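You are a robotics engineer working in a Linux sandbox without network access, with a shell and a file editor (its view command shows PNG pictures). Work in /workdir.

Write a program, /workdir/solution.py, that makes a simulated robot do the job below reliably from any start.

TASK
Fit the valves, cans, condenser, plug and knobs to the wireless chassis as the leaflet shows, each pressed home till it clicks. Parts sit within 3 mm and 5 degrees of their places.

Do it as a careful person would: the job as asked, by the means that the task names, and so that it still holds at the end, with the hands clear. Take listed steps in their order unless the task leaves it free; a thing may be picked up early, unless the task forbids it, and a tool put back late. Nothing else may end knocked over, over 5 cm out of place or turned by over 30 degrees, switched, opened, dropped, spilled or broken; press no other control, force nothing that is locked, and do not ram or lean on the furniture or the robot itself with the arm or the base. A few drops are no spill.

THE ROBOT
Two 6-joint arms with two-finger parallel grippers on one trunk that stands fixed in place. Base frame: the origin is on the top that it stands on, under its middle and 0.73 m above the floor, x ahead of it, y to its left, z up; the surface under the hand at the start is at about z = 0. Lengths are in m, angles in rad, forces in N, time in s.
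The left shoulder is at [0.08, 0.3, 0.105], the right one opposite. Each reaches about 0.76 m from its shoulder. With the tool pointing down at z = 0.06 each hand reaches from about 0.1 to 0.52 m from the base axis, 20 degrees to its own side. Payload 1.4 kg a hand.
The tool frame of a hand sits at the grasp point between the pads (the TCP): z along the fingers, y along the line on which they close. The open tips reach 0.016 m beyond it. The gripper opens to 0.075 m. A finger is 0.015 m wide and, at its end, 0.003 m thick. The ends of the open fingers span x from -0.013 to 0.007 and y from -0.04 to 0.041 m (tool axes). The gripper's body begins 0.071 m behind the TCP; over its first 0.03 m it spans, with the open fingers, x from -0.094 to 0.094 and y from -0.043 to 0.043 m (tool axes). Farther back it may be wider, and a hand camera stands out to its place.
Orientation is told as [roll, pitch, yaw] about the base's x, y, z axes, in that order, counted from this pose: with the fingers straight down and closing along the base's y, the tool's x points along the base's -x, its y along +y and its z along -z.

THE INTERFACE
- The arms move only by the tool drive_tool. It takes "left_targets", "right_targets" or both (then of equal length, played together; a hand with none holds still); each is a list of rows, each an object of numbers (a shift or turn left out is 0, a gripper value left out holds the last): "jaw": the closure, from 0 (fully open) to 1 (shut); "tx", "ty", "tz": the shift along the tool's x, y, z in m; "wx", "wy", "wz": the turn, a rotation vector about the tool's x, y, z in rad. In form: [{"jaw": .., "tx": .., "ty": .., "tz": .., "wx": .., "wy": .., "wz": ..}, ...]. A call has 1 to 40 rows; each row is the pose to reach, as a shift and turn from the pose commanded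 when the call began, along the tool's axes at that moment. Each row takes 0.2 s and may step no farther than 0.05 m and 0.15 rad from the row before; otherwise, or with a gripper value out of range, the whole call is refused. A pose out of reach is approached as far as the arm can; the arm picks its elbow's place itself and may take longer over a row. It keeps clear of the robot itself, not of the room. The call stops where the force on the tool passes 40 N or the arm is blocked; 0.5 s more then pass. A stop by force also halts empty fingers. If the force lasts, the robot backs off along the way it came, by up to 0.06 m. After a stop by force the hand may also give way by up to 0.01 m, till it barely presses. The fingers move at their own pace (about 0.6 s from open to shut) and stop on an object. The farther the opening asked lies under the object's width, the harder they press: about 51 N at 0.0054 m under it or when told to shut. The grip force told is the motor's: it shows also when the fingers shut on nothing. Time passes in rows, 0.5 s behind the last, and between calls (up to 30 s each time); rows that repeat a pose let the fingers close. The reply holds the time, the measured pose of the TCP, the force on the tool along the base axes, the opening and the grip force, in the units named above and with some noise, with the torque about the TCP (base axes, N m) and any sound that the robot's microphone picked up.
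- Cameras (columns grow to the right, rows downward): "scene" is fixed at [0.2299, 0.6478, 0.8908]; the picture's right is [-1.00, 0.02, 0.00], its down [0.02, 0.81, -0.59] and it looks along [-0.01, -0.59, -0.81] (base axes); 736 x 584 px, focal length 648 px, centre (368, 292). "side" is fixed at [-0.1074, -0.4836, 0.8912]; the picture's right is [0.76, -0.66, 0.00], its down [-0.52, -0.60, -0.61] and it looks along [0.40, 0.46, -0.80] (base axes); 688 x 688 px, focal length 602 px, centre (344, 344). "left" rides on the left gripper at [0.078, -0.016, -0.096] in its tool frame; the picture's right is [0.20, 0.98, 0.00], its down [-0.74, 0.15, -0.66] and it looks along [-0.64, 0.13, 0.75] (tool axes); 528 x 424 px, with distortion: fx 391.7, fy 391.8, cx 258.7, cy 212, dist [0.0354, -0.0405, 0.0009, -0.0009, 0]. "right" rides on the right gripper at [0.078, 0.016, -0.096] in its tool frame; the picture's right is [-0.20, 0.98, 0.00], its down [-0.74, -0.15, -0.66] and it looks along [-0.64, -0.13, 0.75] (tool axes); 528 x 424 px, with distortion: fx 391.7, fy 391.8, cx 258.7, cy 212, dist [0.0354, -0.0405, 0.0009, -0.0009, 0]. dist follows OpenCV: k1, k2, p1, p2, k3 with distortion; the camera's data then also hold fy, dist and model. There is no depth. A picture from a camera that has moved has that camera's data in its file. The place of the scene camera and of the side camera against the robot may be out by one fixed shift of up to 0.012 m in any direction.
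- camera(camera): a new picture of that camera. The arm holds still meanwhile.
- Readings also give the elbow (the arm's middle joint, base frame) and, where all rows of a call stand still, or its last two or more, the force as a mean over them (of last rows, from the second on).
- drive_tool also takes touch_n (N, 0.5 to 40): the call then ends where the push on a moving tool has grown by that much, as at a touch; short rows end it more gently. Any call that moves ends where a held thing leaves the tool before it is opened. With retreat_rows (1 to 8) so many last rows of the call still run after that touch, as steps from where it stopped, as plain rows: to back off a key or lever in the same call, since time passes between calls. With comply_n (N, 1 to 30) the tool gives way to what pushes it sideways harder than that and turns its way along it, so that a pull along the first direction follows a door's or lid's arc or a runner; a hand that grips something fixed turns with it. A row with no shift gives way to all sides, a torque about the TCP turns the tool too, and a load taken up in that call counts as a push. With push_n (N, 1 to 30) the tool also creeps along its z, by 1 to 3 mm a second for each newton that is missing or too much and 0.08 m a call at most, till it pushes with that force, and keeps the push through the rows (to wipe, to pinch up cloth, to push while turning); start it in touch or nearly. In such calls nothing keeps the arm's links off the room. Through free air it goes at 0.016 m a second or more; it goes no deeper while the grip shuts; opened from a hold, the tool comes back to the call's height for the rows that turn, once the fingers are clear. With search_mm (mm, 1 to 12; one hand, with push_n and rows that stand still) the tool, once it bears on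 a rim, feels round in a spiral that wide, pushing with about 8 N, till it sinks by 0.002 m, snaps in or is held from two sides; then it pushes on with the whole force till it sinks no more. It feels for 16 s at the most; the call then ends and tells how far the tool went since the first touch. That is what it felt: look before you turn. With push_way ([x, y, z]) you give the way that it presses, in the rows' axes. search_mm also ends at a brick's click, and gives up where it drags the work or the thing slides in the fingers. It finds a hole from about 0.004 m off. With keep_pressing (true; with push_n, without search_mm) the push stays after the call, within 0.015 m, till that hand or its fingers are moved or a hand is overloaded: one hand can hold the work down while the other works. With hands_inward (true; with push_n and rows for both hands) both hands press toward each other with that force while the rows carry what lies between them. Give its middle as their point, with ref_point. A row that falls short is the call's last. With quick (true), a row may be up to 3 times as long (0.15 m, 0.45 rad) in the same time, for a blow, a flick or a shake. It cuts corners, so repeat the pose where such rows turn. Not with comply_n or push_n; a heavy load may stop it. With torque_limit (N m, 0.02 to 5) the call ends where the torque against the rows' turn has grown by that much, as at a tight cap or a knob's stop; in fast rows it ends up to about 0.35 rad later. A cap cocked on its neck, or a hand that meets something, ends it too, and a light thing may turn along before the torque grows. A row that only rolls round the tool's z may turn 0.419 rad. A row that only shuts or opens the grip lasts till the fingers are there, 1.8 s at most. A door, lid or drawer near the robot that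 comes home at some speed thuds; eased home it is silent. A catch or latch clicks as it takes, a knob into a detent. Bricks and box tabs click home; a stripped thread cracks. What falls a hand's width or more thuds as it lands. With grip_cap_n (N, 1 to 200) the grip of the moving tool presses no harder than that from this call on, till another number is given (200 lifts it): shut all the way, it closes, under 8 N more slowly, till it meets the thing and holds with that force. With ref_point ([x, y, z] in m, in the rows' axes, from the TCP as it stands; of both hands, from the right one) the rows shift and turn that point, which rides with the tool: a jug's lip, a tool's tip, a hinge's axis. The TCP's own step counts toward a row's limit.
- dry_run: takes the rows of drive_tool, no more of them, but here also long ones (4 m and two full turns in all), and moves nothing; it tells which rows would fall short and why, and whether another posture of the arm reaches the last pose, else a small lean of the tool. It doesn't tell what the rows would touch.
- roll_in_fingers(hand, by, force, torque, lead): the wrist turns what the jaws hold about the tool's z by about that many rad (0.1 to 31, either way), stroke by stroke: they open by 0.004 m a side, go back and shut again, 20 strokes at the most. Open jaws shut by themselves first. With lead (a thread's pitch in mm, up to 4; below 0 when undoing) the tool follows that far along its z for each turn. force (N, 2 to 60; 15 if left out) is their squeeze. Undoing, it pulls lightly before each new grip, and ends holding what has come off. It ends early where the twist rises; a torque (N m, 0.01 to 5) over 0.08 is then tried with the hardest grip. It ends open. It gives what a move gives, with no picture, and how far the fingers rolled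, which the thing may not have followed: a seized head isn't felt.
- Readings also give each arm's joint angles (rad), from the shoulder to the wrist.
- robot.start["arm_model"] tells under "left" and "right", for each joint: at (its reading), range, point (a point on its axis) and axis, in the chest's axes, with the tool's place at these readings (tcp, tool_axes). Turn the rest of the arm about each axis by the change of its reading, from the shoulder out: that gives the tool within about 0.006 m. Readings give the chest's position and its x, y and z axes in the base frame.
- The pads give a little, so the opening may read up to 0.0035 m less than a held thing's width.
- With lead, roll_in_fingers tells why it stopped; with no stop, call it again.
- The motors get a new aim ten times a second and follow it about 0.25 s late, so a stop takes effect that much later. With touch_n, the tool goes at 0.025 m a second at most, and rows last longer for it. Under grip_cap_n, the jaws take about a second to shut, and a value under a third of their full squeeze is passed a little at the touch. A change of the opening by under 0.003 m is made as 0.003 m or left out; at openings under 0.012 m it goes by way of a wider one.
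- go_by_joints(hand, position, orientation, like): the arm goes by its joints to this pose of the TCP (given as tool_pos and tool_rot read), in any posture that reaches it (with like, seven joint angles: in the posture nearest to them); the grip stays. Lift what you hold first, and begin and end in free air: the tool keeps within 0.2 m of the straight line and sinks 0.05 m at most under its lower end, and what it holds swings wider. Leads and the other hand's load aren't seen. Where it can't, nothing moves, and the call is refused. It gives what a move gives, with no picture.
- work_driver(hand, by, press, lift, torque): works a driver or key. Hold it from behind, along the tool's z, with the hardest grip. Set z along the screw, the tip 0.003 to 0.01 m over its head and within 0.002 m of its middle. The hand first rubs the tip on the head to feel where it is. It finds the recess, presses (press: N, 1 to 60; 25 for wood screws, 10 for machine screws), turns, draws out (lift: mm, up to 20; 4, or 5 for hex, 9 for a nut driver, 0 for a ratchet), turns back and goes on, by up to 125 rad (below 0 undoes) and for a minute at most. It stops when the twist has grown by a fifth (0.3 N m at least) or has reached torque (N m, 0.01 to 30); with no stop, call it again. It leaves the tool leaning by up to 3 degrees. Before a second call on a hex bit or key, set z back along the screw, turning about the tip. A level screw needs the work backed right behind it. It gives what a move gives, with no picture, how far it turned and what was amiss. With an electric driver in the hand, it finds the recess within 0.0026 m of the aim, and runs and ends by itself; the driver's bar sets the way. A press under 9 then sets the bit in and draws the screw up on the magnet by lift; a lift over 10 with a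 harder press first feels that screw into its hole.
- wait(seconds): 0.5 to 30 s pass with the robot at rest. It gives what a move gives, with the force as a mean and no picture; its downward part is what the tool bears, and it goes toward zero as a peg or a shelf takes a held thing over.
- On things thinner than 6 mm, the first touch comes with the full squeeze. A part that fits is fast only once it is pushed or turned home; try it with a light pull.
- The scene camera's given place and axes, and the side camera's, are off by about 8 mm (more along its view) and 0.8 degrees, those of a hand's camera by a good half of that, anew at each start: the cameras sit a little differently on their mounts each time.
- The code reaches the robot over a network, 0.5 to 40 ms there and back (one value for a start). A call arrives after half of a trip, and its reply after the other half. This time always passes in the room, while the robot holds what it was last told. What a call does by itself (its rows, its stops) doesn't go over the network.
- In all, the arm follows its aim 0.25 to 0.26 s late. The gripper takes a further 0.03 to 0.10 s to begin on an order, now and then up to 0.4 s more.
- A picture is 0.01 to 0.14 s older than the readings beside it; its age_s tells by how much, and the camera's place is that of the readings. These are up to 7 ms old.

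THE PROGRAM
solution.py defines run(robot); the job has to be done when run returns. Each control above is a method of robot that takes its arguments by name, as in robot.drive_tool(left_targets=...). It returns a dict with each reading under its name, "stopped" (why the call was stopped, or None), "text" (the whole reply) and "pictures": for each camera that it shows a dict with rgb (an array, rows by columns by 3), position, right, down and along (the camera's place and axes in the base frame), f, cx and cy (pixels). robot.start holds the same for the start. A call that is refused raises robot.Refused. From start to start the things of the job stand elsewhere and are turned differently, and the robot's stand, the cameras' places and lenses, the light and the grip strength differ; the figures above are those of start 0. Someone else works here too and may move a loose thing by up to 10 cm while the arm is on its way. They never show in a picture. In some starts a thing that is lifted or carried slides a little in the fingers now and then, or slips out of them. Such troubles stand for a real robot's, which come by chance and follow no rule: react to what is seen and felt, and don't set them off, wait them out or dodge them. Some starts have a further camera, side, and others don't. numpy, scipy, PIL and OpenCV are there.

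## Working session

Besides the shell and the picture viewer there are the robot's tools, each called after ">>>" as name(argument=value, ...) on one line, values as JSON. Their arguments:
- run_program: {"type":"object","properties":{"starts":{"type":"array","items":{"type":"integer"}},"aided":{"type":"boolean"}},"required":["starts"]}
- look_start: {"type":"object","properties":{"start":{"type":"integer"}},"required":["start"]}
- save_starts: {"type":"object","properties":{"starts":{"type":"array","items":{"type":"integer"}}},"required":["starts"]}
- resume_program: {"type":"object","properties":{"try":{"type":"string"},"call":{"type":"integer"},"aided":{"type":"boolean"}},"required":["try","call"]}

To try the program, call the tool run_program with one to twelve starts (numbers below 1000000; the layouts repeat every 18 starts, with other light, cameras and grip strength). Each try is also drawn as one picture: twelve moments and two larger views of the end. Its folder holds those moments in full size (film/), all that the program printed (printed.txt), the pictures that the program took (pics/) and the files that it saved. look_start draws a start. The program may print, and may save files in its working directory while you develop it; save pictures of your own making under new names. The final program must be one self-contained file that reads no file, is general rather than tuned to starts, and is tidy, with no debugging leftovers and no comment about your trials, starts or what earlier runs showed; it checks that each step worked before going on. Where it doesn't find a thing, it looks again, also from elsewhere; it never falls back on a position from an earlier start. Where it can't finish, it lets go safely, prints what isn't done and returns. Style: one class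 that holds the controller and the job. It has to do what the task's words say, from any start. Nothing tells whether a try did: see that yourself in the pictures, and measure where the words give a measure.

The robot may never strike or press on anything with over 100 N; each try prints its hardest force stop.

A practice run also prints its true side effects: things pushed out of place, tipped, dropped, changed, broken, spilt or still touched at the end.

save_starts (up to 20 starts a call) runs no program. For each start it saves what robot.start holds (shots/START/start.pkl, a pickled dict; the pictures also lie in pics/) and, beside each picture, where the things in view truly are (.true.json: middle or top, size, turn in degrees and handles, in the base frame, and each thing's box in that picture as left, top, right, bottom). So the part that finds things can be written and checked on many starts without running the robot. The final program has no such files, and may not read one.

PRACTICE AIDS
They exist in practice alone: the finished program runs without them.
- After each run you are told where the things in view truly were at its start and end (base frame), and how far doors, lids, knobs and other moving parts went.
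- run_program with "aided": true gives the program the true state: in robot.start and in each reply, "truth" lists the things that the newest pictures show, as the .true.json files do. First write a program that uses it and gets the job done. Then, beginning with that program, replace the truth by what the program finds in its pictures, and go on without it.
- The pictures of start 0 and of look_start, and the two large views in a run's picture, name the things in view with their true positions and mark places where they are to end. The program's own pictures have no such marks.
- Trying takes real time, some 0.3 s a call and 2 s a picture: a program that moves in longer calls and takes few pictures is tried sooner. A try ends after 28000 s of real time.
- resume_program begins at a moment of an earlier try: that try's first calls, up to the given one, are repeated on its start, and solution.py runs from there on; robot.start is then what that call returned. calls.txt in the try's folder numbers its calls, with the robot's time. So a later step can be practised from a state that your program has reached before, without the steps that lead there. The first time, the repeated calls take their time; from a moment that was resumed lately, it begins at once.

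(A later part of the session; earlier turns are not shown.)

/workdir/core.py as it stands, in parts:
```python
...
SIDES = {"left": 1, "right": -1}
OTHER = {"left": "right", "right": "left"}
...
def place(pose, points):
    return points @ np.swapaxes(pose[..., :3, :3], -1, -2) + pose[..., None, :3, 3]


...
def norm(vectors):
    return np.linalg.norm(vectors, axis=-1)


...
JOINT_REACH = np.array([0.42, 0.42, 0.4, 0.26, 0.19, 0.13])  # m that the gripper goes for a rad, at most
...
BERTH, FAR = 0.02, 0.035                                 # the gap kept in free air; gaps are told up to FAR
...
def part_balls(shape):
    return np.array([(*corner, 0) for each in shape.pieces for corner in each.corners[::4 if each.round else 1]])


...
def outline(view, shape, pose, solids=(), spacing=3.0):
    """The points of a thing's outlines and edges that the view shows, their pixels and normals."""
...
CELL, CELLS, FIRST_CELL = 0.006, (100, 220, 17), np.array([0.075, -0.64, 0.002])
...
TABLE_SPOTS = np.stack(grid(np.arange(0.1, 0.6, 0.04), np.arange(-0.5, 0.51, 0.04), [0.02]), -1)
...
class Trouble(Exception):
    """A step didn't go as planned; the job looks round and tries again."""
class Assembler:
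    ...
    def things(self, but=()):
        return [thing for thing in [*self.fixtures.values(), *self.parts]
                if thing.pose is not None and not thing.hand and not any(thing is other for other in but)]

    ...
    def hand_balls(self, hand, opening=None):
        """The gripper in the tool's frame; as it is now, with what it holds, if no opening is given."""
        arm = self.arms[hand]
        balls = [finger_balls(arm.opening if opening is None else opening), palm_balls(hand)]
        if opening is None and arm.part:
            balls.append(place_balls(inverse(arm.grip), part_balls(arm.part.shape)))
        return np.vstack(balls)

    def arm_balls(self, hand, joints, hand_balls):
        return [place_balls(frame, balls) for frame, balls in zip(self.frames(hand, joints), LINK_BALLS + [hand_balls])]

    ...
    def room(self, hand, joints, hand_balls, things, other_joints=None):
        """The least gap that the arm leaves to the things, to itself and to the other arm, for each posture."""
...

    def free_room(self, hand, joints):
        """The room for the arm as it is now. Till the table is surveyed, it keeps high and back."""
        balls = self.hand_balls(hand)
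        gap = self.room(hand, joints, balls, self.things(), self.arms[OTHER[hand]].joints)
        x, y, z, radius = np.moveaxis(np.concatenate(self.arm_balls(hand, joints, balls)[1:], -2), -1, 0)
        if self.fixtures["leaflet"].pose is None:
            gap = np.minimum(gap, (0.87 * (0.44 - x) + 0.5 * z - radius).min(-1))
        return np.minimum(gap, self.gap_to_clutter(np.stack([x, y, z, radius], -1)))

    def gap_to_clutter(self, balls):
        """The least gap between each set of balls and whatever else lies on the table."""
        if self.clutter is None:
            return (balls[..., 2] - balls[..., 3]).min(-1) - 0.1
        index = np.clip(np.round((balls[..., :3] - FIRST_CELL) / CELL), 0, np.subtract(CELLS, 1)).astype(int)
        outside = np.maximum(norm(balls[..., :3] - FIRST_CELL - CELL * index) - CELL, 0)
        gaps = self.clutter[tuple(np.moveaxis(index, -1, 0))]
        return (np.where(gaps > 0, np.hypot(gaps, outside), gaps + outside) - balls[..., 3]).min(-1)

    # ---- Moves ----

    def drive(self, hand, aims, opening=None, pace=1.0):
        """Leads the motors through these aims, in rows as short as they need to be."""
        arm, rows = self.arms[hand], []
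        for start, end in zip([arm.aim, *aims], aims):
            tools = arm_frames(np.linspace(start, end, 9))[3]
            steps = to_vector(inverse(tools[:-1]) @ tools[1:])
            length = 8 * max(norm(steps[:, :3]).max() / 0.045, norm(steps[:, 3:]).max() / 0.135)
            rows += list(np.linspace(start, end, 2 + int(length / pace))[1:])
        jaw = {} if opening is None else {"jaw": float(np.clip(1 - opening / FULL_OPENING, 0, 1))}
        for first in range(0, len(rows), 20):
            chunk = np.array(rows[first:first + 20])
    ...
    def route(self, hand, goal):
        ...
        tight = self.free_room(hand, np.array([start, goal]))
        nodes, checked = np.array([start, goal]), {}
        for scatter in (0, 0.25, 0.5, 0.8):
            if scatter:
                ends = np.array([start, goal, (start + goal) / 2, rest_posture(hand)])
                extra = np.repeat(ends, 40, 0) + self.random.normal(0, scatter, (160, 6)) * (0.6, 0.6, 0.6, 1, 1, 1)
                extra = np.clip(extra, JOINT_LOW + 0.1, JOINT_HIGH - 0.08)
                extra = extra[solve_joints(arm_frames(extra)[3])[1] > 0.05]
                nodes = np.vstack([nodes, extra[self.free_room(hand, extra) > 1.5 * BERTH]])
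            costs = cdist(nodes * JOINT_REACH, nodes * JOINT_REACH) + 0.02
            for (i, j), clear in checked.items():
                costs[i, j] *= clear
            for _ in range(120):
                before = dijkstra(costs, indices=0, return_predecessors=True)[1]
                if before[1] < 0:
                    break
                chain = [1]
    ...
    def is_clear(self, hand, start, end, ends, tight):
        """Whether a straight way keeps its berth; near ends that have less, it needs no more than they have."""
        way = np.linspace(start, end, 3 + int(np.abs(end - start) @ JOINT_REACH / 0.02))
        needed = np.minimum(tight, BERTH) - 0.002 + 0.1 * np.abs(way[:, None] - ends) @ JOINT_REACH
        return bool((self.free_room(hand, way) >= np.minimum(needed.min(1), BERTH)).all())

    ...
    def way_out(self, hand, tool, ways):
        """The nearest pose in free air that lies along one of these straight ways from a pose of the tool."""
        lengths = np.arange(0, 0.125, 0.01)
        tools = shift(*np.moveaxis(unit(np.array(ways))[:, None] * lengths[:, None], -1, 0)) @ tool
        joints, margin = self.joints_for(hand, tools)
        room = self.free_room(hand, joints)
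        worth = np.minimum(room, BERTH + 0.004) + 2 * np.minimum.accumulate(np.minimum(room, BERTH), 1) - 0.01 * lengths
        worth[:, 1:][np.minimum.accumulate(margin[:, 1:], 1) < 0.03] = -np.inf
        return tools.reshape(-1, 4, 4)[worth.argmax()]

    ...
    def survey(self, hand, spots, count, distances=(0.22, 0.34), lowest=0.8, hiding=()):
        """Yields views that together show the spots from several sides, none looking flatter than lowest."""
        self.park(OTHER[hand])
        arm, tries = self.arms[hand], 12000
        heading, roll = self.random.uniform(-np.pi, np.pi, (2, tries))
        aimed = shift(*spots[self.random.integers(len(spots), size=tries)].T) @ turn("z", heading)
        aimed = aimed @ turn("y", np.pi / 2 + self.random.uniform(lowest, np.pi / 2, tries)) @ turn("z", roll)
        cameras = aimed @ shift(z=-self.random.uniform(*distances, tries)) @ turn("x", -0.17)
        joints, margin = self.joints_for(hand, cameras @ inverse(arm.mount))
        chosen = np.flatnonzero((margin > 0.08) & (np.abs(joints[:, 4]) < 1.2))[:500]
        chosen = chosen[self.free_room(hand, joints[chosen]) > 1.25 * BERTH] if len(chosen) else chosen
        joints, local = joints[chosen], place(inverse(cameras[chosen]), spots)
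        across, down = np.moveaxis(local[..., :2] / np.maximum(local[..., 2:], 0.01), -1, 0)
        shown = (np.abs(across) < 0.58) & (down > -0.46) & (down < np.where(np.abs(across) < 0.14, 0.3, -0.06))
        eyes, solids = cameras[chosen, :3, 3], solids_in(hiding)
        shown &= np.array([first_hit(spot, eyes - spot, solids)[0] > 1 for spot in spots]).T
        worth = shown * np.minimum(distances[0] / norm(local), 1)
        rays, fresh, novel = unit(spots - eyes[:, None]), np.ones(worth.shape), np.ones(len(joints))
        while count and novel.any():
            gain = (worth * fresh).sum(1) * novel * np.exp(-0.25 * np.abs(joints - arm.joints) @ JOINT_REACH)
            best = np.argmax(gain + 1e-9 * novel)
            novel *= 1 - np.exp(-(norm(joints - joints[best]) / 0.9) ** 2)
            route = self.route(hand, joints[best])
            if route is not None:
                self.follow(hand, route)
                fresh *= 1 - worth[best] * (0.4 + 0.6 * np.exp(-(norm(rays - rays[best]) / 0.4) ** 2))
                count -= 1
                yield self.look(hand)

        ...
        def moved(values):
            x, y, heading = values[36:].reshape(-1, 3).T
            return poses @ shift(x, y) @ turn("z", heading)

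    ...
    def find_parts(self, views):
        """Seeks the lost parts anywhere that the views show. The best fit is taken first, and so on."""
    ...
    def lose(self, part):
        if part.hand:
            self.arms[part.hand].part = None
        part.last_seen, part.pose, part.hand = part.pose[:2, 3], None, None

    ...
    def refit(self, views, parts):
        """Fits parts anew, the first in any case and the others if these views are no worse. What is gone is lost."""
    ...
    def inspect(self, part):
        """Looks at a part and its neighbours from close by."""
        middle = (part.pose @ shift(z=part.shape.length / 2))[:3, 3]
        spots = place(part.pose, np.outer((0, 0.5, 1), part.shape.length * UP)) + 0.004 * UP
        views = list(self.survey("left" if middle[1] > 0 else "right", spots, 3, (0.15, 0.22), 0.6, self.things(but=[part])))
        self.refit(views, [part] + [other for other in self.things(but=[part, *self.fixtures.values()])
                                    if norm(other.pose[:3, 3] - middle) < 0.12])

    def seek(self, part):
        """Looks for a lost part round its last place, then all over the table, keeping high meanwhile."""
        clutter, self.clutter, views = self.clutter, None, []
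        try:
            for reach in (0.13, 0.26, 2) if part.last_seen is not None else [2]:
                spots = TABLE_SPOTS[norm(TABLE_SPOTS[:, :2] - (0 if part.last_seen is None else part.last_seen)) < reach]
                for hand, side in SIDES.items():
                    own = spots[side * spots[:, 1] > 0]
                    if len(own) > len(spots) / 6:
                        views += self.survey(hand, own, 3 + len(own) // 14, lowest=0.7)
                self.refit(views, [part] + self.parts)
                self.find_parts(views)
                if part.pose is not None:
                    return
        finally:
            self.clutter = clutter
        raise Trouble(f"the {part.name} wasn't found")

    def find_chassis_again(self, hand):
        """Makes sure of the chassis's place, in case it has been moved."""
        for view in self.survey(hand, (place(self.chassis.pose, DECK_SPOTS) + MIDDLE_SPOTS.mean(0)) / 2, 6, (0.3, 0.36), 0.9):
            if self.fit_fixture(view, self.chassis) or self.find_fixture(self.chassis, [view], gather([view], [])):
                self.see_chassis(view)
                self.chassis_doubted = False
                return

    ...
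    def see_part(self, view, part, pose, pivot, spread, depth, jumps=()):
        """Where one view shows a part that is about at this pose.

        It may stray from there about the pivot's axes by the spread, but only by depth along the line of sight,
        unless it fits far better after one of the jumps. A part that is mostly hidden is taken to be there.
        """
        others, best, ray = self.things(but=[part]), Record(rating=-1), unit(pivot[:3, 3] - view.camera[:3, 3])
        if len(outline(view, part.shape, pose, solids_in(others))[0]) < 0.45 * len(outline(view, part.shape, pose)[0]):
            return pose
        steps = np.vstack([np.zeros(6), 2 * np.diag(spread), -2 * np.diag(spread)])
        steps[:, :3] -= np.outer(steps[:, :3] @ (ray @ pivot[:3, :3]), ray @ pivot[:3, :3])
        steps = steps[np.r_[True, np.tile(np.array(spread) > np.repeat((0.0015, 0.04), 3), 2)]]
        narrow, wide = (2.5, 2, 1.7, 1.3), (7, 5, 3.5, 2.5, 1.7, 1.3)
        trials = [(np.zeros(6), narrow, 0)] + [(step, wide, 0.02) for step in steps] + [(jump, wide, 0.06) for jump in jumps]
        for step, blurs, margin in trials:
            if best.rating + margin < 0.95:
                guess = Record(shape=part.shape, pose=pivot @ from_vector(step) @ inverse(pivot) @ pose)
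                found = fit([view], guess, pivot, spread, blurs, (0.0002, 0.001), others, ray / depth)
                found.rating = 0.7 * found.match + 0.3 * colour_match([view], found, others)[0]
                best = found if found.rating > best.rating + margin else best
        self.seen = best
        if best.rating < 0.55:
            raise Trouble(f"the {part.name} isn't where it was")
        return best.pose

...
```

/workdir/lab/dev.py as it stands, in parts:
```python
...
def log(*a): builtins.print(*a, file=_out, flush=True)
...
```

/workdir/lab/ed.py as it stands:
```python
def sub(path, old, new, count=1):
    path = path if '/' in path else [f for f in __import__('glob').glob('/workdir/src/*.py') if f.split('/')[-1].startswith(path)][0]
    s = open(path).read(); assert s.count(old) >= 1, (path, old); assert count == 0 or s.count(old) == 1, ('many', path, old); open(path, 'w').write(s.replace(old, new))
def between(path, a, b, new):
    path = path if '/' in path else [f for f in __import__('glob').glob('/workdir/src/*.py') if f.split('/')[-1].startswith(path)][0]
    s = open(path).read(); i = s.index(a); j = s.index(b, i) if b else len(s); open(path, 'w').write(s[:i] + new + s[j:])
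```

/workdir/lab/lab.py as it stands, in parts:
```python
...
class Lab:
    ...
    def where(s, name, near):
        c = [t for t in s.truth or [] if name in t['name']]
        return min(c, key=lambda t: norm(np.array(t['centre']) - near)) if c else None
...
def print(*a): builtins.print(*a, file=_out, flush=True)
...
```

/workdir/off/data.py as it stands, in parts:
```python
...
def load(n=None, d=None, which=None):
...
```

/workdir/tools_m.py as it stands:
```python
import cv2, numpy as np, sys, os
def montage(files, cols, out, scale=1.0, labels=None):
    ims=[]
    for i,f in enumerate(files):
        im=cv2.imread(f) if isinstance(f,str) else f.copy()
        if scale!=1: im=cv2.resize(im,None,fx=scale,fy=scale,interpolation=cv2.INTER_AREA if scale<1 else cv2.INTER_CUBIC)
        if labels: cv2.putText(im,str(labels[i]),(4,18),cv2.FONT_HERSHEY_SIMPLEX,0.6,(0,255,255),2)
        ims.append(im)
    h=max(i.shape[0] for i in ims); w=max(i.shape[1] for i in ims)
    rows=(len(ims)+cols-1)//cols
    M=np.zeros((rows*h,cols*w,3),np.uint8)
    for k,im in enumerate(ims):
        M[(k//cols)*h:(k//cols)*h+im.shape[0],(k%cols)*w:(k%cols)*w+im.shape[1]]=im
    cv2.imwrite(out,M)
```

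>>> run_program(starts=[2,4,5,7,8,13,17], aided=true)

```text
start 2: the program ran to its end; ended at 1537 s after 957 calls; force stops 0; side effects: none; picture: runs/027_start2/film.png
truly, at the start (base frame, m): wireless chassis middle [0.33, 0.005, 0.04], turned -90.0 degrees; red valve middle [0.288, 0.332, 0.025], turned -77.0 degrees; gold valve middle [0.433, 0.232, 0.053], turned -84.0 degrees; grey valve middle [0.424, 0.315, 0.044], turned -84.0 degrees; slim glass valve middle [0.374, 0.19, 0.024], turned 60.0 degrees; fat glass valve middle [0.353, 0.337, 0.03], turned 175.0 degrees; screening can middle [0.388, -0.164, 0.019], turned 91.0 degrees; screening can middle [0.415, -0.275, 0.036], turned -90.0 degrees; blue condenser middle [0.404, -0.327, 0.025], turned 146.0 degrees; brown knob middle [0.22, -0.238, 0.016], turned 47.0 degrees; cream knob middle [0.355, -0.249, 0.02], turned -173.0 degrees; brown knob middle [0.32, -0.306, 0.02], turned -123.0 degrees; black voltage plug middle [0.275, -0.352, 0.017], turned -37.0 degrees; valve board middle [0.354, 0.265, 0.01], turned -84.0 degrees; knob board middle [0.34, -0.275, 0.011], turned -90.0 degrees; checked cloth middle [0.329, 0.477, 0.022], its own corners [[0.297, 0.388, 0.001], [0.413, 0.452, 0.001], [0.427, 0.48, 0.001], [0.192, 0.529, 0.001]], 28% lying open
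truly, at the end (base frame, m): wireless chassis middle [0.33, 0.005, 0.04], turned -90.0 degrees; red valve middle [0.33, 0.125, 0.081], turned 107.0 degrees; gold valve middle [0.33, 0.065, 0.085], turned -117.0 degrees; grey valve middle [0.33, 0.005, 0.076], turned 13.0 degrees; slim glass valve middle [0.33, -0.054, 0.086], turned 164.0 degrees; fat glass valve middle [0.33, -0.115, 0.082], turned -174.0 degrees; screening can middle [0.393, 0.12, 0.066], turned -168.0 degrees; screening can middle [0.393, 0.05, 0.066], turned -75.0 degrees; blue condenser middle [0.393, -0.02, 0.07], turned -95.0 degrees; brown knob middle [0.266, -0.035, 0.056], turned 176.0 degrees; cream knob middle [0.266, 0.04, 0.056], turned -55.0 degrees; brown knob middle [0.266, 0.115, 0.056], turned -108.0 degrees; black voltage plug middle [0.266, -0.11, 0.056], turned -90.0 degrees; yellow shirt middle [0.317, -0.479, 0.024], its own corners (two of the hem, then the upper outer ends) [[0.221, -0.466, 0.005], [0.403, -0.391, 0.003], [0.36, -0.454, 0.008], [0.323, -0.534, 0.003]], the middle of its top edge [0.293, -0.413, 0.001], 20% lying open; checked cloth middle [0.329, 0.477, 0.022], its own corners [[0.297, 0.388, 0.001], [0.413, 0.452, 0.001], [0.427, 0.48, 0.001], [0.192, 0.529, 0.001]], 28% lying open; knob board middle [0.34, -0.275, 0.011], turned -90.0 degrees
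All parts are fitted.

start 4: the program ran to its end; ended at 1646 s after 1022 calls; force stops 0; side effects: none; picture: runs/027_start4/film.png
truly, at the start (base frame, m): wireless chassis middle [0.296, 0.018, 0.04], turned 13.0 degrees; red valve middle [0.414, 0.385, 0.016], turned 111.0 degrees; gold valve middle [0.431, 0.241, 0.053], turned -88.0 degrees; grey valve middle [0.333, 0.348, 0.025], turned -73.0 degrees; slim glass valve middle [0.198, 0.319, 0.014], turned 175.0 degrees; fat glass valve middle [0.382, 0.213, 0.03], turned 41.0 degrees; screening can middle [0.324, -0.202, 0.029], turned -109.0 degrees; screening can middle [0.463, -0.331, 0.025], turned 37.0 degrees; blue condenser middle [0.475, -0.271, 0.02], turned -32.0 degrees; brown knob middle [0.447, -0.204, 0.02], turned 139.0 degrees; cream knob middle [0.34, -0.255, 0.02], turned -90.0 degrees; brown knob middle [0.294, -0.333, 0.02], turned -27.0 degrees; black voltage plug middle [0.24, -0.217, 0.017], turned 61.0 degrees; valve board middle [0.355, 0.28, 0.01], turned -88.0 degrees; knob board middle [0.34, -0.275, 0.011], turned -90.0 degrees; checked cloth middle [0.329, 0.477, 0.022], its own corners [[0.297, 0.388, 0.001], [0.412, 0.454, 0.001], [0.427, 0.48, 0.001], [0.192, 0.529, 0.001]], 28% lying open
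truly, at the end (base frame, m): wireless chassis middle [0.296, 0.018, 0.04], turned 13.0 degrees; red valve middle [0.179, -0.009, 0.081], turned 168.0 degrees; gold valve middle [0.237, 0.005, 0.085], turned -75.0 degrees; grey valve middle [0.296, 0.018, 0.076], turned 58.0 degrees; slim glass valve middle [0.354, 0.031, 0.086], turned 61.0 degrees; fat glass valve middle [0.413, 0.044, 0.082], turned 115.0 degrees; screening can middle [0.238, 0.07, 0.066], turned -171.0 degrees; screening can middle [0.17, 0.054, 0.066], turned -4.0 degrees; blue condenser middle [0.307, 0.085, 0.07], turned -120.0 degrees; brown knob middle [0.349, -0.036, 0.056], turned 30.0 degrees; cream knob middle [0.276, -0.052, 0.056], turned -123.0 degrees; brown knob middle [0.203, -0.069, 0.056], turned -62.0 degrees; black voltage plug middle [0.422, -0.019, 0.056], turned 13.0 degrees; yellow shirt middle [0.317, -0.479, 0.024], its own corners (two of the hem, then the upper outer ends) [[0.221, -0.466, 0.005], [0.403, -0.391, 0.003], [0.36, -0.454, 0.008], [0.323, -0.534, 0.003]], the middle of its top edge [0.293, -0.413, 0.001], 20% lying open; checked cloth middle [0.33, 0.477, 0.02], its own corners [[0.299, 0.387, 0.001], [0.414, 0.455, 0.001], [0.43, 0.484, 0.001], [0.192, 0.53, 0.002]], 29% lying open; knob board middle [0.34, -0.275, 0.011], turned -90.0 degrees
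All parts are fitted.

start 5: the program ran to its end; ended at 1785 s after 1069 calls; force stops 0; side effects: none; picture: runs/027_start5/film.png
truly, at the start (base frame, m): wireless chassis middle [0.308, -0.033, 0.04], turned -169.0 degrees; red valve middle [0.304, 0.392, 0.016], turned 93.0 degrees; gold valve middle [0.387, 0.388, 0.016], turned -101.0 degrees; grey valve middle [0.436, 0.268, 0.044], turned -103.0 degrees; slim glass valve middle [0.237, 0.207, 0.024], turned -19.0 degrees; fat glass valve middle [0.309, 0.183, 0.03], turned -11.0 degrees; screening can middle [0.415, -0.213, 0.036], turned -90.0 degrees; screening can middle [0.471, -0.234, 0.019], turned 94.0 degrees; blue condenser middle [0.431, -0.334, 0.025], turned 38.0 degrees; brown knob middle [0.275, -0.183, 0.02], turned 93.0 degrees; cream knob middle [0.34, -0.255, 0.02], turned -90.0 degrees; brown knob middle [0.263, -0.272, 0.02], turned -143.0 degrees; black voltage plug middle [0.242, -0.358, 0.017], turned 179.0 degrees; valve board middle [0.354, 0.244, 0.01], turned -103.0 degrees; knob board middle [0.34, -0.275, 0.011], turned -90.0 degrees; checked cloth middle [0.329, 0.478, 0.022], its own corners [[0.297, 0.388, 0.001], [0.413, 0.452, 0.001], [0.427, 0.48, 0.001], [0.192, 0.529, 0.001]], 28% lying open
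truly, at the end (base frame, m): wireless chassis middle [0.308, -0.033, 0.04], turned -169.0 degrees; red valve middle [0.426, -0.011, 0.081], turned 68.0 degrees; gold valve middle [0.367, -0.022, 0.085], turned -72.0 degrees; grey valve middle [0.308, -0.033, 0.076], turned -18.0 degrees; slim glass valve middle [0.249, -0.044, 0.086], turned 116.0 degrees; fat glass valve middle [0.19, -0.055, 0.082], turned -56.0 degrees; screening can middle [0.433, -0.074, 0.066], turned -24.0 degrees; screening can middle [0.364, -0.087, 0.066], turned 85.0 degrees; blue condenser middle [0.295, -0.1, 0.07], turned -53.0 degrees; brown knob middle [0.404, 0.05, 0.056], turned -16.0 degrees; cream knob middle [0.331, 0.036, 0.056], turned -109.0 degrees; brown knob middle [0.257, 0.022, 0.056], turned 4.0 degrees; black voltage plug middle [0.183, 0.009, 0.056], turned 11.0 degrees; yellow shirt middle [0.317, -0.479, 0.024], its own corners (two of the hem, then the upper outer ends) [[0.221, -0.466, 0.005], [0.403, -0.391, 0.003], [0.36, -0.454, 0.009], [0.323, -0.534, 0.003]], the middle of its top edge [0.293, -0.413, 0.001], 20% lying open; checked cloth middle [0.329, 0.478, 0.022], its own corners [[0.297, 0.388, 0.001], [0.413, 0.452, 0.001], [0.427, 0.48, 0.001], [0.192, 0.529, 0.002]], 28% lying open; knob board middle [0.34, -0.275, 0.011], turned -90.0 degrees
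Trouble: the can isn't where it was.
Trouble: the fingers didn't get round the can.
All parts are fitted.

start 7: the program ran to its end; ended at 1595 s after 970 calls; force stops 0; side effects: none; picture: runs/027_start7/film.png
truly, at the start (base frame, m): wireless chassis middle [0.308, -0.009, 0.04], turned -165.0 degrees; red valve middle [0.352, 0.317, 0.025], turned -99.0 degrees; gold valve middle [0.41, 0.236, 0.053], turned -90.0 degrees; grey valve middle [0.41, 0.32, 0.044], turned -90.0 degrees; slim glass valve middle [0.303, 0.217, 0.024], turned -3.0 degrees; fat glass valve middle [0.229, 0.252, 0.03], turned -26.0 degrees; screening can middle [0.419, -0.182, 0.028], turned 135.0 degrees; screening can middle [0.418, -0.329, 0.029], turned 179.0 degrees; blue condenser middle [0.477, -0.34, 0.02], turned -49.0 degrees; brown knob middle [0.219, -0.261, 0.015], turned 85.0 degrees; cream knob middle [0.303, -0.19, 0.02], turned 159.0 degrees; brown knob middle [0.265, -0.305, 0.02], turned -90.0 degrees; black voltage plug middle [0.374, -0.337, 0.017], turned -172.0 degrees; valve board middle [0.335, 0.278, 0.01], turned -90.0 degrees; knob board middle [0.34, -0.275, 0.011], turned -90.0 degrees; checked cloth middle [0.329, 0.477, 0.022], its own corners [[0.297, 0.388, 0.001], [0.413, 0.452, 0.001], [0.427, 0.48, 0.001], [0.192, 0.529, 0.001]], 28% lying open
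truly, at the end (base frame, m): wireless chassis middle [0.308, -0.009, 0.04], turned -165.0 degrees; red valve middle [0.424, 0.022, 0.081], turned 120.0 degrees; gold valve middle [0.366, 0.006, 0.085], turned -35.0 degrees; grey valve middle [0.308, -0.009, 0.076], turned -11.0 degrees; slim glass valve middle [0.251, -0.024, 0.086], turned 135.0 degrees; fat glass valve middle [0.192, -0.04, 0.082], turned -78.0 degrees; screening can middle [0.435, -0.04, 0.066], turned -88.0 degrees; screening can middle [0.368, -0.058, 0.066], turned -92.0 degrees; blue condenser middle [0.3, -0.076, 0.07], turned -140.0 degrees; brown knob middle [0.398, 0.081, 0.056], turned -80.0 degrees; cream knob middle [0.325, 0.062, 0.056], turned 145.0 degrees; brown knob middle [0.253, 0.042, 0.056], turned -61.0 degrees; black voltage plug middle [0.18, 0.023, 0.056], turned 15.0 degrees; yellow shirt middle [0.317, -0.479, 0.024], its own corners (two of the hem, then the upper outer ends) [[0.221, -0.466, 0.005], [0.403, -0.391, 0.003], [0.36, -0.454, 0.008], [0.323, -0.534, 0.003]], the middle of its top edge [0.293, -0.413, 0.001], 20% lying open; checked cloth middle [0.329, 0.477, 0.022], its own corners [[0.297, 0.388, 0.001], [0.413, 0.452, 0.001], [0.427, 0.48, 0.001], [0.192, 0.529, 0.001]], 28% lying open; knob board middle [0.34, -0.275, 0.011], turned -90.0 degrees
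All parts are fitted.

start 8: the program ran to its end; ended at 1698 s after 1041 calls; force stops 0; side effects: none; picture: runs/027_start8/film.png
truly, at the start (base frame, m): wireless chassis middle [0.33, 0.055, 0.04], turned -90.0 degrees; red valve middle [0.559, 0.386, 0.016], turned 9.0 degrees; gold valve middle [0.343, 0.259, 0.027], turned 160.0 degrees; grey valve middle [0.37, 0.384, 0.025], turned 101.0 degrees; slim glass valve middle [0.419, 0.32, 0.025], turned -63.0 degrees; fat glass valve middle [0.34, 0.332, 0.05], turned -98.0 degrees; screening can middle [0.415, -0.147, 0.029], turned 23.0 degrees; screening can middle [0.391, -0.23, 0.029], turned 38.0 degrees; blue condenser middle [0.503, -0.301, 0.015], turned -37.0 degrees; brown knob middle [0.235, -0.203, 0.02], turned 16.0 degrees; cream knob middle [0.325, -0.18, 0.02], turned -79.0 degrees; brown knob middle [0.25, -0.276, 0.02], turned 163.0 degrees; black voltage plug middle [0.34, -0.285, 0.026], turned -90.0 degrees; valve board middle [0.34, 0.332, 0.01], turned -98.0 degrees; knob board middle [0.34, -0.225, 0.011], turned -90.0 degrees; yellow shirt middle [0.317, -0.429, 0.024], its own corners (two of the hem, then the upper outer ends) [[0.221, -0.416, 0.005], [0.403, -0.341, 0.003], [0.36, -0.404, 0.008], [0.323, -0.484, 0.003]], the middle of its top edge [0.293, -0.363, 0.001], 20% lying open
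truly, at the end (base frame, m): wireless chassis middle [0.33, 0.055, 0.04], turned -90.0 degrees; red valve middle [0.33, 0.175, 0.081], turned 93.0 degrees; gold valve middle [0.33, 0.115, 0.085], turned -89.0 degrees; grey valve middle [0.33, 0.055, 0.076], turned 60.0 degrees; slim glass valve middle [0.331, -0.005, 0.086], turned -120.0 degrees; fat glass valve middle [0.33, -0.065, 0.082], turned -67.0 degrees; screening can middle [0.393, 0.17, 0.066], turned -179.0 degrees; screening can middle [0.393, 0.1, 0.066], turned 33.0 degrees; blue condenser middle [0.393, 0.03, 0.07], turned 93.0 degrees; brown knob middle [0.266, 0.165, 0.056], turned 122.0 degrees; cream knob middle [0.266, 0.09, 0.056], turned -3.0 degrees; brown knob middle [0.266, 0.015, 0.056], turned -30.0 degrees; black voltage plug middle [0.266, -0.06, 0.056], turned -90.0 degrees; yellow shirt middle [0.317, -0.429, 0.024], its own corners (two of the hem, then the upper outer ends) [[0.221, -0.416, 0.005], [0.403, -0.341, 0.003], [0.36, -0.404, 0.008], [0.323, -0.484, 0.003]], the middle of its top edge [0.293, -0.363, 0.001], 20% lying open; checked cloth middle [0.329, 0.528, 0.022], its own corners [[0.297, 0.438, 0.001], [0.413, 0.502, 0.001], [0.427, 0.53, 0.001], [0.192, 0.579, 0.002]], 28% lying open; valve board middle [0.34, 0.332, 0.01], turned -98.0 degrees
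All parts are fitted.

start 13: the program ran to its end; ended at 1649 s after 989 calls; force stops 0; side effects: none; picture: runs/027_start13/film.png
truly, at the start (base frame, m): wireless chassis middle [0.282, 0.056, 0.04], turned -141.0 degrees; red valve middle [0.355, 0.358, 0.026], turned -143.0 degrees; gold valve middle [0.415, 0.278, 0.053], turned -90.0 degrees; grey valve middle [0.469, 0.341, 0.02], turned -49.0 degrees; slim glass valve middle [0.239, 0.261, 0.024], turned 24.0 degrees; fat glass valve middle [0.364, 0.261, 0.03], turned -9.0 degrees; screening can middle [0.415, -0.163, 0.036], turned -90.0 degrees; screening can middle [0.401, -0.237, 0.029], turned -111.0 degrees; blue condenser middle [0.473, -0.215, 0.02], turned 67.0 degrees; brown knob middle [0.22, -0.225, 0.015], turned -130.0 degrees; cream knob middle [0.34, -0.205, 0.02], turned -90.0 degrees; brown knob middle [0.282, -0.229, 0.02], turned -104.0 degrees; black voltage plug middle [0.363, -0.163, 0.017], turned 180.0 degrees; valve board middle [0.34, 0.32, 0.01], turned -90.0 degrees; knob board middle [0.34, -0.225, 0.011], turned -90.0 degrees; yellow shirt middle [0.317, -0.429, 0.024], its own corners (two of the hem, then the upper outer ends) [[0.221, -0.416, 0.005], [0.403, -0.341, 0.003], [0.36, -0.404, 0.008], [0.323, -0.484, 0.003]], the middle of its top edge [0.293, -0.363, 0.001], 20% lying open
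truly, at the end (base frame, m): wireless chassis middle [0.282, 0.056, 0.04], turned -141.0 degrees; red valve middle [0.376, 0.131, 0.081], turned 158.0 degrees; gold valve middle [0.329, 0.094, 0.085], turned 158.0 degrees; grey valve middle [0.282, 0.056, 0.076], turned 6.0 degrees; slim glass valve middle [0.236, 0.019, 0.086], turned 129.0 degrees; fat glass valve middle [0.188, -0.019, 0.082], turned 84.0 degrees; screening can middle [0.357, 0.035, 0.066], turned 25.0 degrees; screening can middle [0.411, 0.079, 0.066], turned 173.0 degrees; blue condenser middle [0.302, -0.009, 0.07], turned -9.0 degrees; brown knob middle [0.328, 0.175, 0.056], turned -101.0 degrees; cream knob middle [0.269, 0.128, 0.056], turned 21.0 degrees; brown knob middle [0.211, 0.081, 0.056], turned 24.0 degrees; black voltage plug middle [0.152, 0.034, 0.056], turned 39.0 degrees; yellow shirt middle [0.317, -0.429, 0.024], its own corners (two of the hem, then the upper outer ends) [[0.221, -0.416, 0.005], [0.403, -0.341, 0.003], [0.36, -0.404, 0.008], [0.323, -0.484, 0.003]], the middle of its top edge [0.293, -0.363, 0.001], 20% lying open; checked cloth middle [0.329, 0.527, 0.022], its own corners [[0.297, 0.438, 0.001], [0.413, 0.502, 0.001], [0.427, 0.53, 0.001], [0.192, 0.579, 0.001]], 28% lying open; valve board middle [0.34, 0.32, 0.01], turned -90.0 degrees
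All parts are fitted.

start 17: the program ran to its end; ended at 1525 s after 956 calls; force stops 0; side effects: none; picture: runs/027_start17/film.png
truly, at the start (base frame, m): wireless chassis middle [0.298, 0.029, 0.04], turned 1.0 degrees; red valve middle [0.361, 0.262, 0.026], turned -1.0 degrees; gold valve middle [0.415, 0.278, 0.053], turned -90.0 degrees; grey valve middle [0.328, 0.417, 0.019], turned 64.0 degrees; slim glass valve middle [0.313, 0.287, 0.025], turned 5.0 degrees; fat glass valve middle [0.249, 0.461, 0.02], turned -109.0 degrees; screening can middle [0.314, -0.137, 0.029], turned 170.0 degrees; screening can middle [0.501, -0.236, 0.019], turned 5.0 degrees; blue condenser middle [0.415, -0.287, 0.04], turned -90.0 degrees; brown knob middle [0.28, -0.301, 0.02], turned 47.0 degrees; cream knob middle [0.422, -0.136, 0.02], turned -15.0 degrees; brown knob middle [0.265, -0.255, 0.02], turned -90.0 degrees; black voltage plug middle [0.34, -0.285, 0.026], turned -90.0 degrees; valve board middle [0.34, 0.32, 0.01], turned -90.0 degrees; knob board middle [0.34, -0.225, 0.011], turned -90.0 degrees; yellow shirt middle [0.317, -0.429, 0.024], its own corners (two of the hem, then the upper outer ends) [[0.221, -0.416, 0.005], [0.403, -0.341, 0.003], [0.36, -0.404, 0.008], [0.323, -0.484, 0.003]], the middle of its top edge [0.293, -0.363, 0.001], 20% lying open
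truly, at the end (base frame, m): wireless chassis middle [0.298, 0.029, 0.04], turned 1.0 degrees; red valve middle [0.178, 0.027, 0.081], turned -109.0 degrees; gold valve middle [0.238, 0.028, 0.085], turned -74.0 degrees; grey valve middle [0.298, 0.029, 0.076], turned -128.0 degrees; slim glass valve middle [0.359, 0.031, 0.086], turned 110.0 degrees; fat glass valve middle [0.418, 0.031, 0.082], turned 32.0 degrees; screening can middle [0.182, 0.09, 0.066], turned -89.0 degrees; screening can middle [0.252, 0.091, 0.066], turned -155.0 degrees; blue condenser middle [0.322, 0.092, 0.07], turned -106.0 degrees; brown knob middle [0.189, -0.037, 0.056], turned -28.0 degrees; cream knob middle [0.264, -0.036, 0.056], turned -151.0 degrees; brown knob middle [0.339, -0.034, 0.056], turned 150.0 degrees; black voltage plug middle [0.414, -0.033, 0.057], turned 1.0 degrees; yellow shirt middle [0.317, -0.429, 0.024], its own corners (two of the hem, then the upper outer ends) [[0.221, -0.416, 0.005], [0.403, -0.341, 0.003], [0.36, -0.404, 0.008], [0.323, -0.484, 0.003]], the middle of its top edge [0.293, -0.363, 0.001], 20% lying open; checked cloth middle [0.329, 0.527, 0.022], its own corners [[0.298, 0.438, 0.001], [0.413, 0.502, 0.001], [0.427, 0.53, 0.001], [0.192, 0.579, 0.001]], 28% lying open; valve board middle [0.34, 0.32, 0.01], turned -90.0 degrees
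All parts are fitted.
```

```bash
cd /workdir; mkdir -p tmp/src_v6 && cp src/*.py tmp/src_v6/; python3 off/sum.py 027 | cut -c1-220 | head -70
```

```text
== 027_start2 1537.5  1955 c758  END [] 
  F 21 21 24 21 24 24 24 24 24 21 24 21 | lowerings 000211112111
== 027_start4 1646.0  2033 c810  END [] 
  1288.5 plug r c1.1 s21 rest 9.9/10,10.0/10,9.9/10,9.0/9 F21 tilt 0.4/0 off 0.7
  * 482.8 LOSE brown knob None
  * 1528.9 SEEK brown knob
  F 21 21 21 24 21 24 24 24 21 21 21 21 | lowerings 000111114111
== 027_start5 1784.8  2214 c836  END [] 
  * 285.1 ("the can isn't where it was") see_part:1544 < see_part:2099 < see_loose:1716 < take:1725 < pick:1767 < work_on:1998
  * 308.2 LOSE can None
  * 341.3 ("the fingers didn't get round the can") take:1735 < pick:1767 < work_on:1998
  * 361.6 LOSE can None
  * 361.6 SEEK can
  * 850.8 LOSE gold valve None
  * 850.8 SEEK gold valve
  F 21 21 24 24 24 24 24 24 24 18 21 21 | lowerings 200111111212
== 027_start7 1595.4  1982 c764  END [] 
  962.9 slim r c0.2 s7 rest 6.5/7 F24 tilt 3.7/1 off 1.1
  * 483.4 LOSE plug None
  * 1140.3 SEEK plug
  F 24 21 21 24 21 24 24 24 24 24 21 21 | lowerings 000121111111
== 027_start8 1697.8  2056 c829  END [] 
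  1626.5 brown knob r c0.3 s0 rest 12.6/13,12.7/13,8.6/9 F18 tilt 0.2/0 off 0.0
  * 256.6 LOSE can None
  * 256.6 SEEK can
  F 18 21 21 24 21 24 21 24 21 21 18 18 | lowerings 000111111113
== 027_start13 1648.7  1996 c790  END [] 
  F 21 21 21 24 24 24 24 24 24 18 18 21 | lowerings 000111111111
== 027_start17 1525.0  1905 c752  END [] 
  F 24 21 21 21 24 21 21 24 21 21 24 18 | lowerings 000111112112
```

```bash
cd /workdir && f() { awk -v a=$2 -v b=$3 '$1+0>=a && $1+0<=b || /heard/ && $2+0>=a && $2+0<=b' runs/$1/out.txt | grep -v -E "nudge|settle|chassis off" | cut -c1-175; echo; }; f 027_start5 240 420 | head -60; cd off; OMP_NUM_THREADS=1 python3 - <<'E'
from data import *
L=pickle.load(open('/workdir/runs/027_start5/log.pkl','rb'))
last=None
for i,v in enumerate(L['views']):
    c=sorted([(t['centre'],t.get('tilt'),t.get('yaw')) for t in v['truth'] or [] if 'can' in t['name']])
    if 240<v['time']<420: print(i,v['time'],c)
E
```

```text
 272.3   326 c71    accept can rating 0.88 [ 0.4205 -0.2074  0.0361] tilt 0 votes 7.3 moved 0.4
 272.3   326 c71    accept can rating 0.87 [ 0.4766 -0.2277  0.0191] tilt 90 votes 8.9 moved 0.3
 272.3   327 c71    accept cream knob rating 0.92 [ 0.3464 -0.2503  0.0201] tilt 0 votes 0.0 moved 1.1
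 272.3   332 c71   plan can right put cost 0.1 (20, 42) w 38.0 None
 272.3   332 c71   PICK can
 272.3   332 c71    TAKE right can
 279.5   336 c72     jaws right 56.0 -> 56.0 0.1
 285.1   341 c74     see v41 can rating 0.51 n 307 moved [1.9 1.6 3.0 mm | 11.0 -1.9 0.1 deg] tilt 11.4 ('T', [-49, 28, 20], 90)
 285.1   341 c74  TROUBLE Trouble("the can isn't where it was") see_part:1544 < see_part:2099 < see_loose:1716 < take:1725 < pick:1767 < work_on:1998
 285.1   341 c74  RECOVER
 287.6   343 c76   BACK_OUT left
 288.4   343 c77   BACK_OUT right
 288.4   344 c77  WORK_ON can
 288.4   344 c77   INSPECT can
 308.2   362 c83    accept can rating 0.72 [ 0.4784 -0.2278  0.0191] tilt 90 votes 9.5 moved 1.9
 308.2   362 c83    LOSE can None
 308.2   368 c83   plan can right pass cost 4.8 (-90, 7) w 38.0 (30, 24)
 308.2   368 c83   PICK can
 308.2   368 c83    TAKE right can
 316.2   373 c84     jaws right 50.0 -> 50.0 0.0
 326.2   381 c87     see v45 can rating 0.59 n 186 moved [1.0 -3.7 3.2 mm | 4.8 -2.0 -0.0 deg] tilt 89.0 ('T', [-28, 1, -1], 90)
 329.5   384 c89     see v46 can rating 0.62 n 262 moved [2.6 -0.0 4.4 mm | -1.3 -4.0 -0.0 deg] tilt 84.8 ('T', [-28, -4, -4], 90)
 341.3   394 c98  TROUBLE Trouble("the fingers didn't get round the can") take:1735 < pick:1767 < work_on:1998
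 341.3   394 c98  RECOVER
 343.5   396 c100   BACK_OUT left
 344.3   397 c101   BACK_OUT right
 346.2   398 c102  WORK_ON can
 346.2   398 c102   INSPECT can
 361.6   412 c107    LOSE can None
 361.6   412 c107   SEEK can
 383.6   427 c113    accept cream knob rating 0.90 [ 0.3455 -0.2514  0.0202] tilt 1 votes 0.0 moved 1.4
 383.6   427 c113    FIND_PARTS
 383.6   431 c113     accept can rating 0.87 [ 0.4776 -0.2533  0.0321] tilt 41 votes 1.0 
 383.6   435 c113     accept can rating 0.86 [ 0.5241 -0.2238  0.0197] tilt 92 votes 0.0 
 383.6   435 c113  WORK_ON can
 383.6   435 c113   INSPECT can
 408.2   450 c118    accept can rating 0.84 [ 0.4774 -0.2526  0.0321] tilt 41 votes 1.0 moved 0.7
 408.2   451 c118    accept condenser rating 0.91 [ 0.4369 -0.3268  0.0251] tilt 90 votes 0.0 moved 2.4
 408.2   458 c118   plan can right put cost 3.7 (50, 37) w 38.0 None
 408.2   458 c118   PICK can
 408.2   458 c118    TAKE right can
 415.7   462 c119     jaws right 56.0 -> 56.0 0.1
 417.6   464 c120     see v58 can rating 0.92 n 290 moved [-0.7 0.1 1.1 mm | -0.1 -0.3 -0.0 deg] tilt 41.2 ('T', [7, 6, 1], 42)
 419.4   465 c121     see v59 can rating 0.92 n 302 moved [-0.3 -0.5 -0.4 mm | 0.2 0.7 0.0 deg] tilt 41.9 ('T', [6, 6, 1], 42)

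38 262.2 [([0.415, -0.213, 0.036], 0, -90.0), ([0.471, -0.234, 0.019], 90, 94.0)]
39 266.4 [([0.415, -0.213, 0.036], 0, -90.0), ([0.471, -0.234, 0.019], 90, 94.0)]
40 272.3 [([0.415, -0.213, 0.036], 0, -90.0), ([0.471, -0.234, 0.019], 90, 94.0)]
41 285.1 [([0.406, -0.269, 0.036], 0, -90.0), ([0.471, -0.234, 0.019], 90, 94.0)]
42 292.0 [([0.406, -0.269, 0.036], 0, -90.0), ([0.471, -0.234, 0.019], 90, 94.0)]
43 298.2 [([0.406, -0.269, 0.036], 0, -90.0), ([0.471, -0.234, 0.019], 90, 94.0)]
44 308.2 [([0.46, -0.257, 0.04], 56, -97.0), ([0.494, -0.232, 0.019], 90, 4.0)]
45 326.2 [([0.468, -0.259, 0.032], 36, -99.0), ([0.503, -0.232, 0.019], 90, 4.0)]
46 329.5 [([0.468, -0.259, 0.032], 36, -99.0), ([0.503, -0.232, 0.019], 90, 4.0)]
47 348.0 [([0.471, -0.259, 0.032], 42, -98.0), ([0.518, -0.232, 0.019], 90, 4.0)]
48 354.9 [([0.471, -0.259, 0.032], 42, -98.0), ([0.518, -0.232, 0.019], 90, 4.0)]
49 361.6 [([0.471, -0.259, 0.032], 42, -98.0), ([0.518, -0.232, 0.019], 90, 4.0)]
50 363.8 [([0.471, -0.259, 0.032], 42, -98.0), ([0.518, -0.232, 0.019], 90, 4.0)]
51 367.6 [([0.471, -0.259, 0.032], 42, -98.0), ([0.518, -0.232, 0.019], 90, 4.0)]
52 371.3 [([0.471, -0.259, 0.032], 42, -98.0), ([0.518, -0.232, 0.019], 90, 4.0)]
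53 374.5 [([0.471, -0.259, 0.032], 42, -98.0), ([0.518, -0.232, 0.019], 90, 4.0)]
54 383.6 [([0.471, -0.259, 0.032], 42, -98.0), ([0.518, -0.232, 0.019], 90, 4.0)]
55 393.7 [([0.471, -0.259, 0.032], 42, -98.0), ([0.518, -0.232, 0.019], 90, 4.0)]
56 402.9 [([0.471, -0.259, 0.032], 42, -98.0), ([0.518, -0.232, 0.019], 90, 4.0)]
57 408.2 [([0.471, -0.259, 0.032], 42, -98.0), ([0.518, -0.232, 0.019], 90, 4.0)]
58 417.6 [([0.471, -0.259, 0.032], 42, -98.0), ([0.518, -0.232, 0.019], 90, 4.0)]
59 419.4 [([0.471, -0.259, 0.032], 42, -98.0), ([0.518, -0.232, 0.019], 90, 4.0)]
```

```bash
cd /workdir && cat runs/02[4-7]_start*/out.txt | grep -o "see v[0-9]* [a-z ]* rating 0\.[0-7][0-9] n [0-9]*" | sort -k5 | awk '{printf "%s; ", $0} END {print ""}' | cut -c1-900; python3 - <<'E'
import sys; sys.path.insert(0,'/workdir/lab')
from ed import *
between('c_', "    def free_room(", "    # ---- Moves ----", '''    def free_room(self, hand, joints):
        """Two gaps for the arm as it is now: to all that is known, and to where things may be."""
        gripper = self.hand_balls(hand)
        balls = np.concatenate(self.arm_balls(hand, joints, gripper)[1:], -2)
        gap = self.room(hand, joints, gripper, self.things(), self.arms[OTHER[hand]].joints)
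        return np.stack([gap, np.minimum(self.gap_to_clutter(balls), self.gap_to_unseen(balls))], -1)

    def gap_to_unseen(self, balls):
        """The least gap between each set of balls and where the leaflet or a loose part may be, found or moved."""
        x, _, z, radius = np.moveaxis(balls, -1, 0)
        gaps = 0.87 * (0.44 - x) + 0.5 * z if self.fixtures["leaflet"].pose is None else 1 + 0 * z
        for part in self.parts:
            if part.pose is None:
                gaps = np.minimum(gaps, z - 0.1)
            elif not part.hand:
                corners = place(part.pose, part_balls(part.shape)[:, :3])
                beside = norm(balls[..., :2] - corners[:, :2].mean(0)) - 0.14
                gaps = np.minimum(gaps, np.maximum(beside, z - corners[:, 2].max()))
        return (gaps - radius).min(-1)

    def gap_to_clutter(self, balls):
        """The least gap between each set of balls and whatever else lies on the table."""
        if self.clutter is None:
            return (balls[..., 2] - balls[..., 3]).min(-1) - 0.1
        index = np.clip(np.round((balls[..., :3] - FIRST_CELL) / CELL), 0, np.subtract(CELLS, 1)).astype(int)
        outside = np.maximum(norm(balls[..., :3] - FIRST_CELL - CELL * index) - CELL, 0)
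        gaps = self.clutter[tuple(np.moveaxis(index, -1, 0))]
        return (np.where(gaps > 0, np.hypot(gaps, outside), gaps + outside) - balls[..., 3]).min(-1)

''')
sub('c_', "extra[self.free_room(hand, extra) > 1.5 * BERTH]", "extra[self.free_room(hand, extra).min(-1) > 1.5 * BERTH]")
sub('c_', "needed = np.minimum(tight, BERTH) - 0.002 + 0.1 * np.abs(way[:, None] - ends) @ JOINT_REACH\n", "needed = np.minimum(tight, BERTH) - 0.002 + (np.abs(way[:, None] - ends) @ JOINT_REACH)[..., None] * (0.1, 0.2)\n")
sub('c_', '''        worth = np.minimum(room, BERTH + 0.004) + 2 * np.minimum.accumulate(np.minimum(room, BERTH), 1) - 0.01 * lengths
''', '''        worth = np.minimum(room, BERTH + 0.004) + 2 * np.minimum.accumulate(np.minimum(room, BERTH), 1)
        worth = worth @ (1, 0.15) - 0.01 * lengths
''')
sub('d_', "chosen[self.free_room(hand, joints[chosen]) > 1.25 * BERTH]", "chosen[self.free_room(hand, joints[chosen]).min(-1) > 1.25 * BERTH]")
sub('d_', "spots, 3, (0.15, 0.22), 0.6,", "spots, 3, (0.16, 0.27), 0.7,")
between('d_', "    def seek(", "    def find_chassis_again(", '''    def seek(self, part):
        """Looks for a lost part round its last place, then all over the table."""
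        views, last_seen, part.last_seen = [], part.last_seen, None
        for reach in (0.13, 0.26, 2) if last_seen is not None else [2]:
            spots = TABLE_SPOTS[norm(TABLE_SPOTS[:, :2] - (0 if last_seen is None else last_seen)) < reach]
            for hand, side in SIDES.items():
                own = spots[side * spots[:, 1] > 0]
                if len(own) > len(spots) / 6:
                    views += self.survey(hand, own, 3 + len(own) // 14, lowest=0.7)
            self.refit(views, [part] + self.parts)
            self.find_parts(views)
            if part.pose is not None:
                return
        raise Trouble(f"the {part.name} wasn't found")

''')
sub('d_', '''        if best.rating < 0.55:
            raise''', '''        if best.rating < (0.55 if part.hand else 0.68):
            if not part.hand:
                self.lose(part)
            raise''')
sub('d_', "[0]) < 0.45 * len(outline(view, part.shape, pose)[0]):", "[0]) < max(0.45 * len(outline(view, part.shape, pose)[0]), 12):")
sub('f_', '''            if part.pose is not None:
                self.inspect(part)
            if part.pose is None:
                self.seek(part)
                return
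''', '''            if part.pose is not None:
                self.inspect(part)
            for other in [part, *self.parts]:
                if other.pose is None and (other is part or other.last_seen is not None):
                    self.seek(other)
                    return
''')
E
grep -n "free_room" src/*.py | cut -c1-150
```

```text
see v41 can rating 0.51 n 307; see v45 can rating 0.59 n 186; see v46 can rating 0.62 n 262; see v61 can rating 0.71 n 325; see v44 can rating 0.74 n 181; see v43 can rating 0.75 n 321; see v51 can rating 0.77 n 278; see v51 can rating 0.77 n 278; see v52 can rating 0.77 n 278; see v49 can rating 0.77 n 279; see v75 can rating 0.77 n 305; see v44 can rating 0.78 n 159; see v81 condenser rating 0.78 n 179; see v47 can rating 0.78 n 268; see v47 can rating 0.78 n 269; see v50 can rating 0.78 n 278; see v74 can rating 0.78 n 288; see v47 can rating 0.78 n 291; see v60 can rating 0.78 n 310; see v48 can rating 0.78 n 350; see v64 can rating 0.79 n 269; see v48 can rating 0.79 n 278; see v52 can rating 0.79 n 287; see v47 can rating 0.79 n 292; see v227 brown knob rating 0.00 n 1; see v119 grey valve rating 0.70 n 28; see v119 grey valve rating 0.71 n 28; see v118 grey valve rating 0.77 n 54;
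src/c_motion.py:116:    def free_room(self, hand, joints):
src/c_motion.py:186:        tight = self.free_room(hand, np.array([start, goal]))
src/c_motion.py:194:                nodes = np.vstack([nodes, extra[self.free_room(hand, extra).min(-1) > 1.5 * BERTH]])
src/c_motion.py:219:        return bool((self.free_room(hand, way) >= np.minimum(needed.min(1), BERTH)).all())
src/c_motion.py:243:        room = self.free_room(hand, joints)
src/d_scene.py:44:        chosen = chosen[self.free_room(hand, joints[chosen]).min(-1) > 1.25 * BERTH] if len(chosen) else chosen
```

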